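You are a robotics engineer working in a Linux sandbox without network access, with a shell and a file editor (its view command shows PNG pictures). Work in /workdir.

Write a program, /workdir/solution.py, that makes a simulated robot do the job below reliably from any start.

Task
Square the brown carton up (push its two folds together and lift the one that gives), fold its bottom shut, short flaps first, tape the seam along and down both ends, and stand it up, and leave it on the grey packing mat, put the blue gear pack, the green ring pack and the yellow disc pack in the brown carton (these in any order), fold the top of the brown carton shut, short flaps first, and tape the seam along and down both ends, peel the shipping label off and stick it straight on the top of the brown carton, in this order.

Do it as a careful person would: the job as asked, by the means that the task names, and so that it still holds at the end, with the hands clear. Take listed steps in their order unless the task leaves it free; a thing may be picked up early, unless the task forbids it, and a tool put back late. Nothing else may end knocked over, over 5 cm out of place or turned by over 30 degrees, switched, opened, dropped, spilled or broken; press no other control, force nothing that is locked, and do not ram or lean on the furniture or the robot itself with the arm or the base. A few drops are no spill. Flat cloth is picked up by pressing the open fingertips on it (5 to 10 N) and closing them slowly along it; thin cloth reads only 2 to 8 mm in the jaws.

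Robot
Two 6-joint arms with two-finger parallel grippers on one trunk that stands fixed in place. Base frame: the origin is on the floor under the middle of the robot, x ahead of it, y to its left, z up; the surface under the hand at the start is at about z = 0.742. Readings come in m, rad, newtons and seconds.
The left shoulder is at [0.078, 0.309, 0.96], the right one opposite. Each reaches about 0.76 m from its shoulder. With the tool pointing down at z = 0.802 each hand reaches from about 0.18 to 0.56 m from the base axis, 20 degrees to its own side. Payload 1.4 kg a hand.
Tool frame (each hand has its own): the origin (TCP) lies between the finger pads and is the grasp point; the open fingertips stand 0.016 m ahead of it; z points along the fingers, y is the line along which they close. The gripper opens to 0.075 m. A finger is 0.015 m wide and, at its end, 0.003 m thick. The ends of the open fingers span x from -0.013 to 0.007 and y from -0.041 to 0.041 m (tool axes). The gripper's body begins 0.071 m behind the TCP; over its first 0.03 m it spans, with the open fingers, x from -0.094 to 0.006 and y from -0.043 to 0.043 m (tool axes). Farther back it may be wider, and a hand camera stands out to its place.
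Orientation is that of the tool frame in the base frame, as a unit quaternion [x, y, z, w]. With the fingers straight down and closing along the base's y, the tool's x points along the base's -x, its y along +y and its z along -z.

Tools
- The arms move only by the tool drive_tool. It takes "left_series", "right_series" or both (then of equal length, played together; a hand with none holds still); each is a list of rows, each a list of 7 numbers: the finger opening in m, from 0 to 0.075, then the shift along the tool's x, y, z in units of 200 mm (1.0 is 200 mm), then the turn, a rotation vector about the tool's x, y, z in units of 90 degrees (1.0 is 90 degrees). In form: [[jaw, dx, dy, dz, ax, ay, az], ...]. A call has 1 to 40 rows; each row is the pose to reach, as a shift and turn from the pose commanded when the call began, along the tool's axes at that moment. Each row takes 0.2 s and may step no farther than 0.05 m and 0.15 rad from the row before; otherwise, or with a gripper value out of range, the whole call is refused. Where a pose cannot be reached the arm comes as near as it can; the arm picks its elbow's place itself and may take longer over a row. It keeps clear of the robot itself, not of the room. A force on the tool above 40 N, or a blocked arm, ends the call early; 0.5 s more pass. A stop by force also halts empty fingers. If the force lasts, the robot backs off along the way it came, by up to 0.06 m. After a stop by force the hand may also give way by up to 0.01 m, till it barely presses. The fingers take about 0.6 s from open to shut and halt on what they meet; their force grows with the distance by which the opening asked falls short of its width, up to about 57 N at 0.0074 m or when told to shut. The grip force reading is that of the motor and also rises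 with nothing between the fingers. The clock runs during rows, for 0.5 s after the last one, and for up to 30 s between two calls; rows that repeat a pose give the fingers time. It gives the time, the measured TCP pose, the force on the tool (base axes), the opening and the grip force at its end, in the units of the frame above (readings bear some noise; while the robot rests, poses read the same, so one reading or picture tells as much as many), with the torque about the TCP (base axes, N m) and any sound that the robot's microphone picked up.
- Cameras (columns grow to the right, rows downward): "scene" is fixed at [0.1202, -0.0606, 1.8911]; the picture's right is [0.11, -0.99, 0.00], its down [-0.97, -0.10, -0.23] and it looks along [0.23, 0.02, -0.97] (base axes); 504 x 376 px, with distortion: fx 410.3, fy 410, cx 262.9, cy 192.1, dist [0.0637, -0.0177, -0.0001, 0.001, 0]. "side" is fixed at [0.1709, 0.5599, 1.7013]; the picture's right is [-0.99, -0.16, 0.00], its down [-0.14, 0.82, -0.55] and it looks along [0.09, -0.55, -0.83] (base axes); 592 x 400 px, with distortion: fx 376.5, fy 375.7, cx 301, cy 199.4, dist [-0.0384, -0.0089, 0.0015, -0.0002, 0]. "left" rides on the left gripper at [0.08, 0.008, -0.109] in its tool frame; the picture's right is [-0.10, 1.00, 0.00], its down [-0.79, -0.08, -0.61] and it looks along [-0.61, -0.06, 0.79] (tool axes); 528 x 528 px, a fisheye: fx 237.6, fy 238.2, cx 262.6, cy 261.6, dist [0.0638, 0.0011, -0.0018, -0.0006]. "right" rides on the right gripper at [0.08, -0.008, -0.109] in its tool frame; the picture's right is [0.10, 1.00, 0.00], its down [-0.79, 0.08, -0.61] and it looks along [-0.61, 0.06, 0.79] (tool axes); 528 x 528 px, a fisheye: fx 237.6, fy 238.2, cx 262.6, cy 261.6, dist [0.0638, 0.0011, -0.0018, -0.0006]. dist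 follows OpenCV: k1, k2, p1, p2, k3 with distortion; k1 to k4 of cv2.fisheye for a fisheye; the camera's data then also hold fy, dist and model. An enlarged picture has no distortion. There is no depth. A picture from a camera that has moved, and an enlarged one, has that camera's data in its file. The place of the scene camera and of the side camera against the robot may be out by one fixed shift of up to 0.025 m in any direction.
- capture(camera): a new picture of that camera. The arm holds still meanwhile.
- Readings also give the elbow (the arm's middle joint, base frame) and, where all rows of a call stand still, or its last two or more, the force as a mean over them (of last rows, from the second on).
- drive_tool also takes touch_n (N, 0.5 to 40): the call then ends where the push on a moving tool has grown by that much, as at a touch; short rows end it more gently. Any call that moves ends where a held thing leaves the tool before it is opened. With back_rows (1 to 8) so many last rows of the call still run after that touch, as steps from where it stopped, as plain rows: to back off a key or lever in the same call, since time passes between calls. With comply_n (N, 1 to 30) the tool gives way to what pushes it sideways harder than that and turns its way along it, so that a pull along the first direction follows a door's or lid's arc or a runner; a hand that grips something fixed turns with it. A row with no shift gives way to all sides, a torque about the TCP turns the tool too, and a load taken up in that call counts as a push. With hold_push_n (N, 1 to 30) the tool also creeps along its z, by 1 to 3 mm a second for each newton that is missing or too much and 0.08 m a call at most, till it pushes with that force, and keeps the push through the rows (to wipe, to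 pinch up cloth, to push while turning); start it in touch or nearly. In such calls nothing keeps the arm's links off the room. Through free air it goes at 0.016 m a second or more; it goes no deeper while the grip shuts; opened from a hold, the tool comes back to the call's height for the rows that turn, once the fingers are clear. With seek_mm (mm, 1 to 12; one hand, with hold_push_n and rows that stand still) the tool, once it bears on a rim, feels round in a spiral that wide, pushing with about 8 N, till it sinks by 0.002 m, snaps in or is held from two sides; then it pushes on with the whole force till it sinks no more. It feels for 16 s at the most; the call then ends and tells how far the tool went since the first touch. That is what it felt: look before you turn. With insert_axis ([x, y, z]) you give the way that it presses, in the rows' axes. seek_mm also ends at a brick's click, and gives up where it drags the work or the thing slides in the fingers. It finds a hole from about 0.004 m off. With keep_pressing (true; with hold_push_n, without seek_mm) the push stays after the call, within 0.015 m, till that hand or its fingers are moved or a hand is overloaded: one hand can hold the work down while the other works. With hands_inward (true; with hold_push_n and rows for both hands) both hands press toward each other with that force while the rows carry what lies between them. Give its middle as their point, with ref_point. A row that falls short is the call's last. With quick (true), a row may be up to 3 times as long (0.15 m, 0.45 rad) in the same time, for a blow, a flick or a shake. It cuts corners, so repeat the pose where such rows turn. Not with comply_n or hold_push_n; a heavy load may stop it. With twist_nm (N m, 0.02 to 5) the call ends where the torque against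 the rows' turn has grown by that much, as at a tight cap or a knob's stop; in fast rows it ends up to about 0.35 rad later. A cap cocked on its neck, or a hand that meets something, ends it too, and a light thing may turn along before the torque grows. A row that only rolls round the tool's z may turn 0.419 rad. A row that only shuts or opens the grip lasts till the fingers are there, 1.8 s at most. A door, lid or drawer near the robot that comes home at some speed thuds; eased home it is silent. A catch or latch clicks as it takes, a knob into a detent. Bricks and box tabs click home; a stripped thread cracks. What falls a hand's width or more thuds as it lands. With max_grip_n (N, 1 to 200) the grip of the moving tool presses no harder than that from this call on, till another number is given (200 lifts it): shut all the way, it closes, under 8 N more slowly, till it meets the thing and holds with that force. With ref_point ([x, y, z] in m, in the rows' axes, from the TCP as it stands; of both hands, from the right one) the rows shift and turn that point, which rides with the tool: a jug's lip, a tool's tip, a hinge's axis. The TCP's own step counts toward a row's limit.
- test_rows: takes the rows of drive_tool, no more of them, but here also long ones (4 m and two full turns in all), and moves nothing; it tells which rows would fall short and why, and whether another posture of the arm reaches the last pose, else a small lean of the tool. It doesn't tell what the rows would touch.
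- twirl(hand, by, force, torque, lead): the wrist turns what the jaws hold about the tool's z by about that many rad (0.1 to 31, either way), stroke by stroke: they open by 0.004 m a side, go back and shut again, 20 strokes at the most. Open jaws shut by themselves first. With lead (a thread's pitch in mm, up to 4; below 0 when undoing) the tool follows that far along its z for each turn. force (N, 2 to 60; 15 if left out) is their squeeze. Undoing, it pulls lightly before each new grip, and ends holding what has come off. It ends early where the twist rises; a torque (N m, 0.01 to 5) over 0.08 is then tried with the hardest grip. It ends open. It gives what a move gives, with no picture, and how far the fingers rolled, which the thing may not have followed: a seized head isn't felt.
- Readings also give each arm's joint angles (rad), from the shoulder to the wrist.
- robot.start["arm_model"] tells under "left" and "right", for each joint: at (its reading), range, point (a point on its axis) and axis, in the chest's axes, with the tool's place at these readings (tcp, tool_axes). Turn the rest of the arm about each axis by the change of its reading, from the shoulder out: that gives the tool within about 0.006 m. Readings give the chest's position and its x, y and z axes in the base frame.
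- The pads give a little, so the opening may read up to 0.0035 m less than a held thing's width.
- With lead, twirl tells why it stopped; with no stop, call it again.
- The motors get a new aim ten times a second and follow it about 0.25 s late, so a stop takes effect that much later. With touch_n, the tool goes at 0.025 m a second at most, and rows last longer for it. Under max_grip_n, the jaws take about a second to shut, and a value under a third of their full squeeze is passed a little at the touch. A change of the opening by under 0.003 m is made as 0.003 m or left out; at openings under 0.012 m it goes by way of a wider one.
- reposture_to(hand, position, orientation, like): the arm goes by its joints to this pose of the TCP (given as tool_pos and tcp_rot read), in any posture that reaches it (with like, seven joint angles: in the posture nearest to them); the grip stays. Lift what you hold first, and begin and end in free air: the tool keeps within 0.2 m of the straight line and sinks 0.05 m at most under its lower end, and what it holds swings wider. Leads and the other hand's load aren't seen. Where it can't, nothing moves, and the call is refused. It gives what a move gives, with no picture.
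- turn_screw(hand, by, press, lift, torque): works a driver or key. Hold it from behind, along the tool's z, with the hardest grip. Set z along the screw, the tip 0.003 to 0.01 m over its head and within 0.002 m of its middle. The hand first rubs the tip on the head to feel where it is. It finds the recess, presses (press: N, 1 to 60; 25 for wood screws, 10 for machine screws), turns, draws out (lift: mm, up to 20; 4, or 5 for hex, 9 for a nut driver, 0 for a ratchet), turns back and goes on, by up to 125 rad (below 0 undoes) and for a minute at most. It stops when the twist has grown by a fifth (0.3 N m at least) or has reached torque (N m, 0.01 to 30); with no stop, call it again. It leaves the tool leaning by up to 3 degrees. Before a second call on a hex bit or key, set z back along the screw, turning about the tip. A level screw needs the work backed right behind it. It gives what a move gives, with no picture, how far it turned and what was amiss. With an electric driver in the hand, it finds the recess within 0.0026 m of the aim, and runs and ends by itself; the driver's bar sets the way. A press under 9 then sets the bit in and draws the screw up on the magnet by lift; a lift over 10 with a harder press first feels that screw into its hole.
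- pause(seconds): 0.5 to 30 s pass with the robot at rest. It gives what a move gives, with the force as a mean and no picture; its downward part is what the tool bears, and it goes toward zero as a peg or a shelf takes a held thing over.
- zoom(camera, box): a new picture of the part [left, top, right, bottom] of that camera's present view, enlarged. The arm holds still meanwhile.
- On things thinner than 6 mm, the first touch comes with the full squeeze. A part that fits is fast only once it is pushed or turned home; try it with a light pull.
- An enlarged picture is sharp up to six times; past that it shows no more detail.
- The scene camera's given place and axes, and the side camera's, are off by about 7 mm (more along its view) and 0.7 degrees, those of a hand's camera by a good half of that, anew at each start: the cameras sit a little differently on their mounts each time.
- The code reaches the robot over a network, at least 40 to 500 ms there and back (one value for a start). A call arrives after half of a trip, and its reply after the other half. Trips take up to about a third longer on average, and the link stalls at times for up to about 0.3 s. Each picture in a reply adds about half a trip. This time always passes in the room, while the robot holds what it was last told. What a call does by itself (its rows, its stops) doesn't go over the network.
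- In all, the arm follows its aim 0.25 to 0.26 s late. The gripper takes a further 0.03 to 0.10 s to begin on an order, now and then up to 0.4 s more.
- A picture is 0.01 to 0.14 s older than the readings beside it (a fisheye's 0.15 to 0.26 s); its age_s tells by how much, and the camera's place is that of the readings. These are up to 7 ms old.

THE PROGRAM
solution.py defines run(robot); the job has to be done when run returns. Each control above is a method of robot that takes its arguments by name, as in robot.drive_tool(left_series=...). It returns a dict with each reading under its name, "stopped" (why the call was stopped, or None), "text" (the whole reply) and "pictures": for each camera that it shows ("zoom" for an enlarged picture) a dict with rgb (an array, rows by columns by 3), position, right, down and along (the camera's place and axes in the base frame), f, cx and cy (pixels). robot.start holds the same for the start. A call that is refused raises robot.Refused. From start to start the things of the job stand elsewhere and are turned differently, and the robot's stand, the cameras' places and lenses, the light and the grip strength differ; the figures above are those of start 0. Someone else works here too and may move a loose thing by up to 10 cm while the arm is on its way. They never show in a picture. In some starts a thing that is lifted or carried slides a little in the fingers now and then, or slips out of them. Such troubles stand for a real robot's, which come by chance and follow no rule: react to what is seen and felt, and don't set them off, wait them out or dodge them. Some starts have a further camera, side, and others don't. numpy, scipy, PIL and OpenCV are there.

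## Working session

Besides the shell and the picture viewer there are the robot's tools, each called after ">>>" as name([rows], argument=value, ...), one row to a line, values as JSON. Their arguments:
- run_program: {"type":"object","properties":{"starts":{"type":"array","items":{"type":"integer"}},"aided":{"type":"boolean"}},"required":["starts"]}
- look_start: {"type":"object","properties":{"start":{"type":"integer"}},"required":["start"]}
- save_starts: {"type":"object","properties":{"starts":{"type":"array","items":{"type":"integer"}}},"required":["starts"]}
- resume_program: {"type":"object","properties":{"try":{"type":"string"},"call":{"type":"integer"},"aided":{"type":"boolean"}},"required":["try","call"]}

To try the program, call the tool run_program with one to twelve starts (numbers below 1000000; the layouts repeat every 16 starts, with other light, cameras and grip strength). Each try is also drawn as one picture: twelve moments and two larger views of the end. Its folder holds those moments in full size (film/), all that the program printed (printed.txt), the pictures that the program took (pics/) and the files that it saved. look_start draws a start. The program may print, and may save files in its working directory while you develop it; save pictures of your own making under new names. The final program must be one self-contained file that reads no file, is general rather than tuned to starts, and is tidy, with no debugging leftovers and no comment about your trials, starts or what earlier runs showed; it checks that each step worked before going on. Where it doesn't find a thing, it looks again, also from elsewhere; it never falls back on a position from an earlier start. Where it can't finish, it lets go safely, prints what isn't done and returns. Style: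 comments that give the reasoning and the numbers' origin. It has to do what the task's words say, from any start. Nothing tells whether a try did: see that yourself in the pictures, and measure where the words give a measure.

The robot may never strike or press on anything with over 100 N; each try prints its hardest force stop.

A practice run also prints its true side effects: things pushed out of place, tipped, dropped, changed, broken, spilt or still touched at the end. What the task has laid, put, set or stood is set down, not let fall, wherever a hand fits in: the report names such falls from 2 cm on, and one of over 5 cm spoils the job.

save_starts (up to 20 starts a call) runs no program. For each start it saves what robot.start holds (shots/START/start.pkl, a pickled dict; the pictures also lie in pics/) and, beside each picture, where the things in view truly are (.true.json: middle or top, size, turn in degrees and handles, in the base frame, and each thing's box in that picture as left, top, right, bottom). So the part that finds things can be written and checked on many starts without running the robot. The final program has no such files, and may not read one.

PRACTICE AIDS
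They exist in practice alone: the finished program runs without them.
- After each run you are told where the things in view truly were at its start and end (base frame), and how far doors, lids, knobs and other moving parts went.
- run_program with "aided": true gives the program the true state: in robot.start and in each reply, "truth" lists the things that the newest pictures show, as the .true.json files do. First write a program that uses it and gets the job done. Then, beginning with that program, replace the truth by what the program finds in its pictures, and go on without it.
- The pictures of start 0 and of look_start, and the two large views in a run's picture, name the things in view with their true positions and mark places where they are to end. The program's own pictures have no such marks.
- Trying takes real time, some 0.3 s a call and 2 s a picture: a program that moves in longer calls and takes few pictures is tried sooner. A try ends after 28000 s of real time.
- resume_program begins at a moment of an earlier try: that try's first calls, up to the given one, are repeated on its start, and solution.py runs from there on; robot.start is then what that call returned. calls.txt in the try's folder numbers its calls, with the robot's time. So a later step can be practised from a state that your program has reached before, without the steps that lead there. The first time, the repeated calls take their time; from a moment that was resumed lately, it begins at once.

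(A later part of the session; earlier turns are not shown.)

```bash
cd /workdir; for f in $(grep -l "left the tool" runs/*/log.txt); do grep -n -B2 ">>.*left the tool" $f | head -12 | cut -c1-130 | sed "s|^|${f:5:12} |"; grep "^Trouble.*left the tool" $f | cut -c1-60 | head -3; done 2>&1 | grep -v "^.\{12\} --" | head -70
```

```text
099_start16/ 109-  saw 431 green pack 0.77 [218 108 757] yaw -176.4 [] moved [2 0 -0] [0.0 0.0 -0.5]
099_start16/ 110-  saw 434 green pack 1.00 [216 107 756] yaw 4.1 [] moved [-2 -1 -1] [-0.0 0.2 0.5]
099_start16/ 111:   >> 439 ['stopped in row 5 (left hand): the held thing left the tool; the commanded pose is now the measured one']
Trouble with the step 'put the green pack in': a move was cu
102_start34/ 84-   >> 406 ['heard: snap']
102_start34/ 85-== tape the bottom at call 406, t 797, real 1180
102_start34/ 86:   >> 408 ['stopped in row 22 (right hand): the held thing left the tool; the commanded pose is now the measured one']
Trouble with the step 'lay the gun aside': a move was cut sh
102_start39/ 172-  saw 577 blue pack 0.99 [406 106 753] yaw -22.3 [] moved [5 6 -1] [-0.0 0.0 0.1]
102_start39/ 173-  saw 580 blue pack 1.00 [402 101 753] yaw -22.0 [] moved [-4 -5 -0] [0.0 0.1 0.3]
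102_start39/ 174:   >> 586 ['stopped in row 6 (left hand): the held thing left the tool; the commanded pose is now the measured one']
102_start39/ 266-  saw 816 gun 0.76 [476 -610 770] yaw 33.2 [] moved [1 0 0] [0.1 -0.2 0.3]
102_start39/ 267-  saw 818 gun 0.85 [475 -611 771] yaw 32.5 [] moved [-1 -1 1] [0.1 -0.0 -0.8]
102_start39/ 268:   >> 825 ['stopped in row 6 (right hand): the held thing left the tool; the commanded pose is now the measured one']
102_start39/ 286-   no rip wall 3
102_start39/ 287-Trouble with the step 'tape the top': the tape doesn't take.
102_start39/ 288:   >> 898 ['stopped in row 7 (left hand): the held thing left the tool; the commanded pose is now the measured one']
Trouble with the step 'put the blue pack in': a move was cut
Trouble with the step 'tape the top': a move was cut short (
Trouble with the step 'tape the top': a move was cut short (
104_start21/ 84-    check 290 0.42 0.06 [2 -1 -1]
104_start21/ 85-      elsewhere 0.10 [2 -0 -0]
104_start21/ 86:   >> 292 ['stopped in row 1 (left hand): the held thing left the tool; the commanded pose is now the measured one']
Trouble with the step 'tape the bottom': a move was cut shor
104_start25/ 89-  saw 282 gun 0.86 [394 -596 770] yaw 49.5 [] moved [-1 -1 0] [0.1 -0.1 0.1]
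104_start25/ 90-  saw 291 gun 0.58 [47 -19 6] yaw 0.4 [] moved [-1 -1 0] [-0.1 0.0 0.2]
104_start25/ 91:   >> 292 ['stopped in row 21 (right hand): the held thing left the tool; the commanded pose is now the measured one']
Trouble with the step 'tape the bottom': a move was cut shor
104_start31/ 155-    418 0.0 [145 -56] [-1 -4 -7] [1 2 4]  
104_start31/ 156-    420 0.0 [145 -56] [1 0 1] [-0 2 3]  [381 -154 868] -87 t90 bbf=92 fbf=91 lbf=113 rbf=1 rw=88
104_start31/ 157:   >> 421 ['heard: thud', 'stopped in row 4 (right hand): the held thing left the tool; the commanded pose is now the measured
Trouble with the step 'tape the bottom': a move was cut shor
104_start39/ 105-   no rip wall
104_start39/ 106-Trouble with the step 'tape the bottom': the tape doesn't take.
104_start39/ 107:   >> 337 ['stopped in row 7 (left hand): the held thing left the tool; the commanded pose is now the measured one']
104_start39/ 132-   no rip wall
104_start39/ 133-Trouble with the step 'tape the bottom': the tape doesn't take.
104_start39/ 134:   >> 402 ['stopped in row 6 (left hand): the held thing left the tool; the commanded pose is now the measured one']
104_start40/ 95-   no rip wall
104_start40/ 96-Trouble with the step 'tape the bottom': the tape doesn't take.
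104_start40/ 97:   >> 267 ['stopped in row 7 (left hand): the held thing left the tool; the commanded pose is now the measured one']
104_start40/ 148-    check 421 0.60 0.35 [1 1 -1]
104_start40/ 149-      elsewhere 0.35 [0 1 -1]
104_start40/ 150:   >> 423 ['stopped in row 2 (left hand): the held thing left the tool; the commanded pose is now the measured one']
104_start40/ 177-   no rip wall
104_start40/ 178-Trouble with the step 'tape the bottom': the tape doesn't take.
104_start40/ 179:   >> 489 ['stopped in row 7 (left hand): the held thing left the tool; the commanded pose is now the measured one']
Trouble with the step 'tape the bottom': a move was cut shor
104_start46/ 158-   plan r draw the tape 0.01 [99 68 -1] 4:reach 6:reach
104_start46/ 159-   plan r draw the tape 0.06 [99 69 3] 4:reach 6:reach
104_start46/ 160:   >> 389 ['stopped in row 6 (right hand): the held thing left the tool; the commanded pose is now the measured one']
104_start46/ 320-  saw 730 gun 0.74 [364 -648 771] yaw 11.1 [] moved [1 -0 1] [0.1 -0.3 0.2]
104_start46/ 321-  saw 737 gun 0.52 [48 -17 4] yaw 0.7 [] moved [-1 1 -0] [0.0 -0.4 0.3]
104_start46/ 322:   >> 738 ['stopped in row 37 (right hand): the held thing left the tool; the commanded pose is now the measured one']
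Trouble with the step 'tape the bottom': a move was cut shor
Trouble with the step 'tape the bottom': a move was cut shor
105_start50/ 123-Trouble with the step 'tape the bottom': a move was cut short (out of reach).
105_start50/ 124-   >> 308 ['heard: snap']
105_start50/ 125:   >> 309 ['stopped in row 8 (right hand): the held thing left the tool; the commanded pose is now the measured one']
Trouble with the step 'tape the bottom': a move was cut shor
105_start60/ 294-Trouble with the step 'tape the top': a move was cut short (out of reach).
105_start60/ 295-   >> 704 ['heard: snap']
105_start60/ 296:   >> 705 ['stopped in row 35 (right hand): the held thing left the tool; the commanded pose is now the measured one']
Trouble with the step 'tape the top': a move was cut short (
105_start61/ 181-  saw 420 blue pack 1.00 [316 57 755] yaw -2.8 [] moved [-1 1 1] [0.1 0.0 0.4]
105_start61/ 182-  saw 428 blue pack 0.93 [-2 -0 15] yaw -179.9 [] moved [-1 -0 -0] [-0.1 -0.1 0.1]
105_start61/ 183:   >> 429 ['stopped in row 9 (right hand): the held thing left the tool; the commanded pose is now the measured one']
105_start61/ 200-  saw 492 yellow pack 1.00 [345 141 753] yaw -45.3 [] moved [-0 4 -0] [0.0 0.0 -0.0]
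105_start61/ 201-  saw 500 yellow pack 0.98 [1 1 13] yaw 179.8 [] moved [1 -1 -0] [0.0 0.3 -0.1]
105_start61/ 202:   >> 501 ['stopped in row 6 (right hand): the held thing left the tool; the commanded pose is now the measured one']
```

```bash
cd /workdir; sed -n 304,330p runs/105_start60/log.txt | cut -c1-200; sed -n 140,156p runs/105_start62/log.txt | cut -c1-200; ls runs/105_start62/film runs/105_start62/pics | head -20
```

```text
  saw 721 gun 0.88 [557 -501 770] yaw 58.9 [] moved [45 18 1] [0.2 -0.2 -3.0]
   plan r move the gun -0.95 [2 -1 -1 2 -59 -18 154] 3:reach
   plan r move the gun -0.94 [-25 -3 43 1 -55 -18 31] 3:reach
   plan r move the gun -0.94 [-14 3 41 3 -56 -18 13] 3:reach
   plan r move the gun -0.95 [-15 -3 39 3 -58 -18 9] 3:reach
   plan r move the gun -0.94 [-19 -6 43 3 -55 -18 25] 3:reach
Trouble with the step 'put the gun back': the right hand has no room to move the gun.
  saw 728 gun 0.77 [556 -500 771] yaw 59.7 [] moved [-0 1 1] [0.3 -0.2 0.7]
   plan r move the gun -0.97 [0 -1 1 1 -56 -18 5] 3:reach
   plan r move the gun -0.97 [-22 -5 41 -289 -55 -18 83] 3:reach
   plan r move the gun -0.97 [-28 9 42 1 -56 -18 21] 3:reach
   plan r move the gun -0.97 [-16 10 36 -1 -56 -18 17] 3:reach
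   plan r move the gun -0.97 [-33 4 43 1 -54 -18 16] 3:reach
Trouble with the step 'put the gun back': the right hand has no room to move the gun.
  saw 734 gun 0.82 [556 -500 771] yaw 59.4 [] moved [-0 -0 -0] [0.1 0.0 -0.2]
   plan r move the gun -0.97 [0 -0 80 -2 -59 -18 76] 3:reach
   plan r move the gun -0.97 [-30 -1 36 3 -57 -18 92] 3:reach
   plan r move the gun -0.97 [-17 -0 40 1 -57 -18 55] 3:reach
   plan r move the gun -0.97 [-15 -2 41 -1 -56 -18 20] 3:reach
   plan r move the gun -0.97 [-40 4 37 0 -58 -18 19] 3:reach
Trouble with the step 'put the gun back': the right hand has no room to move the gun.
  saw 740 gun 0.83 [556 -500 771] yaw 59.8 [] moved [-0 0 0] [0.2 -0.1 0.4]
   plan r move the gun -0.99 [-0 -3 -1 -1 -56 -18 35] 3:reach
   plan r move the gun -0.99 [-19 -5 39 -0 -58 -18 94] 3:reach
   plan r move the gun -1.00 [-23 -4 42 14 -58 -18 -206] 3:reach
   plan r move the gun -1.00 [-32 -1 36 -246 -59 -18 6] 3:reach
   plan r move the gun -0.99 [-17 8 45 -1 -57 -18 68] 3:reach
      err [1.0 0.9 1.8] 0.2 bbf=90 fbf=90 lbf=93 rbf=92 btf=2 ftf=0 ltf=3 rtf=0 bw=92 lw=88 rw=88
   strip 309 [82 82 82 81 13 9 8] [-0.87 -0.05 0.49]
   strip 311 [76 89 93 92 54 49 52] [0.61 -0.24 0.75]
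== tape the bottom at call 311, t 582, real 948
   fits [0.00 0.34]
   fits [0.00 0.34 0.75]
  saw 313 gun 0.75 [519 -856 770] yaw 74.5 [] moved [59 -168 1] [0.3 -0.2 18.1]
== lay the gun aside at call 313, t 586, real 954
  > roll_over
   plan l roll the carton over 1.00 [77 42 106]
   plan r roll the carton over 1.00 [75 42 -111]
    m 314 l[426 -19 878][0 1 1]F[0 0 0] [359 -161 868] -84 t90 bbf=90 fbf=90 lbf=93 rbf=92 btf=2 ftf=0 ltf=3 rtf=0 rw=88
    check 316 0.81 0.81 [-0 -0 1]
    m 317 l[426 -42 856][-2 0 -2]F[0 0 0] [359 -161 868] -84 t90 bbf=90 fbf=90 lbf=93 rbf=92 btf=2 ftf=0 ltf=3 rtf=0 rw=88
    m 319 l[428 -43 857][-1 -1 -2]F[0 0 0] [359 -161 868] -84 t90 bbf=90 fbf=90 lbf=93 rbf=92 btf=2 ftf=0 ltf=3 rtf=0 rw=88
    m 321 r[456 -308 876][0 -2 -2]F[0 0 0] [359 -161 868] -84 t90 bbf=90 fbf=90 lbf=93 rbf=92 btf=2 ftf=0 ltf=3 rtf=0 rw=88
    check 323 0.83 0.83 [-1 1 -1]
runs/105_start62/film:
00_0s.png
01_111s.png
02_330s.png
03_461s.png
04_568s.png
05_609s.png
06_620s.png
07_736s.png
08_911s.png
09_1014s.png
10_1118s.png
11_1248s.png

runs/105_start62/pics:
000_left.json
000_left.png
000_right.json
000_right.png
000_scene.json
```

```bash
cd /workdir; cp -r prog prog_bak_105b; head -20 prog/p0_geometry.py; grep -n "^def " prog/p0_geometry.py | cut -c1-110; sed -n '/^def turn/,/^def place/p;/^def flat_pose/,/^def slope/p;/^def heading/,/^def spin/p' prog/p0_geometry.py; grep -n "set_down(\|pick_up(\|put_back(\|\.source\|rest_z\|share == 0\|bearable" prog/p[0-9]*.py | cut -c1-170
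```

```text
"""Squares, tapes, fills, shuts and labels a carton with two soft arms.

The arms' readings are off by some degrees, so the outline of the packing mat serves as a calibration target:
each hand picture refines a model of where that hand truly is. All places below are in the base frame as
that model sees it, in metres; angles are in degrees unless they are joint angles. Each step of the job looks,
acts, looks again and is repeated if the carton is not as it should be.
"""
import contextlib
import copy
import functools
import itertools
import math

import cv2
import numpy as np
from scipy import ndimage
from scipy.spatial.transform import Rotation


class Mishap(Exception):
24:def first_of(attempt, options):
40:def vec(*values):
44:def norm(v):
48:def unit(v):
52:def sind(angle):
56:def cosd(angle):
60:def wrap(angle, period=360):
64:def heading(v):
68:def spin(axis, radians):
75:def turn(axis, degrees):
79:def from_rotvec(v):
84:def to_rotvec(R):
88:def pose(p, R=np.eye(3)):
95:def place(T):
99:def axes(T):
103:def inverse(T):
108:def carry(T, points):
116:def shifted(T, by):
120:def nudged(T, twist):
125:def twist_between(A, B):
129:def blend(A, B, share):
133:def flat_pose(x, y, yaw, z):
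137:def slope(function, x, step=1e-5):
def heading(v):
    return np.degrees(np.arctan2(v[..., 1], v[..., 0]))


def spin(axis, radians):
def turn(axis, degrees):
    return spin(axis, np.radians(degrees))


def from_rotvec(v):
    v = np.asarray(v, float)
    return Rotation.from_rotvec(v.reshape(-1, 3)).as_matrix().reshape(v.shape + (3,))


def to_rotvec(R):
    return Rotation.from_matrix(R.reshape(-1, 3, 3)).as_rotvec().reshape(R.shape[:-1])


def pose(p, R=np.eye(3)):
    p = np.asarray(p, float)
    T = np.zeros(np.broadcast_shapes(p.shape[:-1], R.shape[:-2]) + (4, 4))
    T[..., :3, :3], T[..., :3, 3], T[..., 3, 3] = R, p, 1
    return T


def place(T):
def flat_pose(x, y, yaw, z):
    return pose(np.stack(np.broadcast_arrays(x, y, z), -1), turn(Z, yaw))


def slope(function, x, step=1e-5):
prog/p1_arm.py:143:        self.source = None                          # where that thing lay, and the opening with which it was taken
prog/p1_arm.py:218:    def bearable(self, push, most=20):
prog/p4_things.py:31:    def __init__(self, name, parts, rest_z, spacing=0.006, unseen=(), mass=0, spheres=None):
prog/p4_things.py:32:        self.name, self.rest_z, self.unseen, self.mass, self.spheres = name, rest_z, unseen, mass, spheres
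prog/p4_things.py:116:        points[..., 2] = self.rest_z
prog/p4_things.py:415:def pick_up(rig, arm, thing, grip, opening, width, squeeze=200):
prog/p4_things.py:428:    arm.held, arm.load, arm.source = thing, inverse(arm.pose) @ thing.pose, (thing.pose, opening)
prog/p4_things.py:445:def set_down(rig, arm, goal, opening, above=0):
prog/p4_things.py:461:def put_back(rig, arm):
prog/p4_things.py:462:    rig.travel(arm, hovering(arm.source[0]) @ inverse(arm.load))
prog/p4_things.py:464:    set_down(rig, arm, *arm.source)
prog/p6_flaps.py:56:                ways, pushes = {arm: T}, {arm: arm.bearable(share * push, 16)}
prog/p7_tape.py:27:            goals = flat_pose(*ends.T, start + share * wrap(heading(home[:3, 0]) + yaw - start), gun.rest_z)
prog/p7_tape.py:43:    pick_up(rig, arm, gun, way[0], HANDLE_OPENING, HANDLE_WIDTH)
prog/p7_tape.py:45:    set_down(rig, arm, goal, HANDLE_OPENING)
prog/p7_tape.py:131:            pushes[rig.left] = rig.left.bearable(np.clip(-0.75 * pushes[arm] @ self.top[:3, 0], 2, 4.5) * self.top[:3, 0] - 14 * Z)
prog/p7_tape.py:175:                rig.move({arm: shifted(T, lead * across)}, {arm: arm.bearable(force * (0.17 * self.top[:3, 0] - Z))},
prog/p7_tape.py:214:            rig.move({left: hold[1]}, {left: left.bearable(-(11 if self.light else 5) * Z)}, least=3, rest=1)
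prog/p8_fill.py:54:    pick_up(rig, arm, pack, like @ grip, PACK_OPENING, 2 * pack.halves[0, 1], PACK_SQUEEZE)
prog/p8_fill.py:67:    spots = flat_pose(*np.mgrid[near:near + 0.17:0.02, -0.08:0.24:0.02, 0:360:22.5].reshape(3, -1), pack.rest_z)
prog/p8_fill.py:87:    set_down(rig, arm, goal, PACK_OPENING)
prog/p8_fill.py:117:    set_down(rig, arm, put @ arm.load, opening, above)
prog/p9_job.py:20:            thing.pose, thing.share = flat_pose(*place(fell)[:2], heading(fell[:3, 0]), thing.rest_z), 0
prog/p9_job.py:191:        pick_up(rig, rig.right, gun, gun.pose @ WORKING_GRIP, HANDLE_OPENING, HANDLE_WIDTH)
prog/p9_job.py:192:        rig.right.source = self.gun_stand, HANDLE_OPENING
prog/p9_job.py:203:        if gun.share == 0:
prog/p9_job.py:242:        if pack.share == 0 and inside(carton, pack) is not None:    # it has slipped out over the carton
prog/p9_job.py:285:                put_back(self.rig, arm)
```

```bash
cd /workdir; cat cal/fake.py | cut -c1-240; cat tmp/k7.py | cut -c1-240; cat tmp/k6.py | cut -c1-260
```

```text
"""kinematic stand-in for the robot, to test reach and free ways on all layouts"""
exec(open('/workdir/cal/replay.py').read())
import json
def load_truth(s):
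    T={}
    for f in glob.glob('/workdir/shots/%d/pics/*.true.json'%s):
        d=json.load(open(f))
        for t in (d if isinstance(d,list) else d.get('things',d)): T[t['name']]=t
    return T
class Kin:
    class Refused(Exception): pass
    def __init__(s,truth):
        s.T={h:pose((.27,-MIRROR[h]*.47,1.03),attitude(-MIRROR[h]*30,15)) for h in MIRROR}; s.gap={h:.075 for h in MIRROR}; s.start=s.reply(); s.start['truth']=list(truth.values()); s.held=.003
    def reply(s):
        r=dict(text='heard: rip',stopped=None,time=0)
        for h in MIRROR: r.update({h+'_tool_pos':place(s.T[h]),h+'_tcp_rot':Rotation.from_matrix(axes(s.T[h])).as_quat(),h+'_finger_gap':s.gap[h],h+'_ft_force':[0,0,0]})
        return r
    def drive_tool(s,**kw):
        for h in MIRROR:
            if h+'_series' in kw: r=np.array(kw[h+'_series'][-1]); s.T[h]=s.T[h]@pose(r[1:4]*.2,from_rotvec(r[4:]*math.pi/2)); s.gap[h]=max(r[0],s.held)
        return s.reply()
    def reposture_to(s,**kw): return s.reply()
def fake_rig(l):
    T=load_truth(l); spy=Spy(Kin(T)); spy.fake=1; rig=Rig(spy); rig.mat=flat_pose(*MATS[l],0,MAT_Z)
    rig.boxes['leaflet']=rig.mat@pose((0.39,-0.09,0.07),turn(Y,36)),vec(.11,.3,.2)
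    for a in rig.arms: a.command_for=lambda q,push,before,a=a: chain(a.name,q)[0]; a.link_angles=lambda a=a:a.q; a.error=a.error*0
    rig.lose_step(rig.arms)
    c=Carton(); t=T['brown carton inside']; p=carry(tpose(t,np.eye(4),'top'),vec(.075,.045,0)); c.lay(p[0],p[1],t['yaw'],False)
    gun=new_gun(); gun.pose=flat_pose(MATS[l][0]-.016,MATS[l][1]-.341,10,.769); fe=new_feeder(); fe.pose=tpose(T['shipping label'],np.eye(4))@pose(-LABEL_PLACE)
    ps=[new_pack(k) for k in PACK_SIZES]
    for p,n in zip(ps,('blue gear pack','green ring pack','yellow disc pack')): p.pose=tpose(T[n],np.eye(4))
    rig.things=[c,gun,fe]+ps
    return rig
def take_view(rig,arm):
    class V: frame=arm.aim@pose(camera_place(arm.name)); mount=np.eye(4)
    return V
def _fit(self,*a,**k): self.share=1; return 1
Thing.fit=_fit
Carton.scan=lambda *a:None

_pick_up=pick_up
def pick_up(rig,arm,thing,grip,opening,width,*a,**k):
    rig.robot.r.held=width; _pick_up(rig,arm,thing,grip,opening,width,*a,**k); rig.robot.r.held=.003
Carton.merit=lambda s,v:1

_ls=[0]
def label_shows(rig,c): _ls[0]+=1; return _ls[0]%2==0
def take_view(rig,arm):
    class V: frame=arm.aim@pose(camera_place(arm.name)); mount=np.eye(4)
    return V
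_take_view=take_view
def take_view(rig,arm):
    v=_take_view(rig,arm); v.log=0; v.project=lambda p:p; v.sample=lambda l,p:p; v.tint=lambda p:p; return v
def strip_seen(rig,carton,view,contrast,way): contrast[:]=1; print('   strip',fmt(way,1,2))
exec(open('/workdir/cal/fake.py').read()); LEVEL=0
rng=np.random.default_rng(int(sys.argv[1]))
for n in range(14):
    l=rng.integers(16); rig=fake_rig(l); job=Job(rig.robot); job.rig=rig; job.carton,job.gun,job.feeder,b,g,y=rig.things; home=job.gun.pose; c=job.carton; gun=job.gun
    c.form[:5]=87,41,102,41,102; G=job.goal('bottom up'); c.lay(*place(G)[:2],-85.5,True)
    while True:
        gun.pose=flat_pose(rng.uniform(.33,.62),rng.uniform(-.68,-.33),rng.uniform(-180,180),gun.rest_z)
        if min(box_gaps(carry_spheres(gun.pose,gun.spheres),b).min() for b in rig.obstacles(['gun','table']))>.005 and gun.pose[0,3]>MATS[l][0]-.2: break
    o=[fmt(place(gun.pose)[:2])+'%.0f'%heading(gun.pose[:3,0])]; t0=time.time()
    try:
        for k in range(6):
            if can_take_gun(rig,gun): o.append('ok'); break
            move_gun(rig,gun,home,False); o.append(fmt(place(gun.pose)[:2])+'%.0f'%heading(gun.pose[:3,0]))
    except Mishap as e: o.append(str(e))
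    print(l,*o,'%.0fs'%(time.time()-t0))
# whole job from a given step on the fake: k6.py LEVEL first last layouts
exec(open('/workdir/cal/fake.py').read()); LEVEL=int(sys.argv[1]); first,last=int(sys.argv[2]),int(sys.argv[3])
def mark(job,name): 
    if LEVEL>=0: o.append('%d:'%job.count+fmt([f for f,n in FREE],1,2)); FREE.clear()
_ach=Job.achieve
def achieve(self,what,step,rounds):
    for _ in range(rounds):
        try:
            self.empty_hands()
            if step(): return True
        except Mishap as e: o.append(str(e)); return False
Job.achieve=achieve
_print=print
def print(*a,**k):
    if not str(a[0]).startswith(('Not done','The job')): _print(*a,**k)
for l in (map(int,sys.argv[4:]) if sys.argv[4:] else range(16)):
    t0=time.time(); FREE.clear(); o=[]; rig=fake_rig(l); job=Job(rig.robot); job.rig=rig; job.carton,job.gun,job.feeder,b,g,y=rig.things; job.packs=[g,b,y]; job.gun_home=job.gun.pose; c=job.carton
    def put(g): c.lay(*place(g)[:2],heading(g[:3,0]),True)
    job.count=1; job.achieve('room',job.make_room,6); mark(job,'')
    if first>4: c.form[0]=87; put(job.goal('bottom up'))
    if first>8: c.form[1:5]=41,102,41,102
    if first>9: c.form[1:5]=90,102,90,102
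    if first>11: c.form[5:]=c.form[1:5]; c.form[1:5]=0; put(job.goal('upright'))
    if first>14:
        for p,at in zip(job.packs,((0,.048,.027),(0,-.008,.027),(0,-.008,.056))): p.pose=c.foot@pose(at); job.packed[p]=pose(at)
    if first>18: c.form[1:5]=41,90,41,90
    if first>19: c.form[1:5]=90
    job.count=first; STOP[0]=last+1; job.work()
    print(l,fmt(place(c.pose)),*o,'%.0fs'%(time.time()-t0),flush=True)
```

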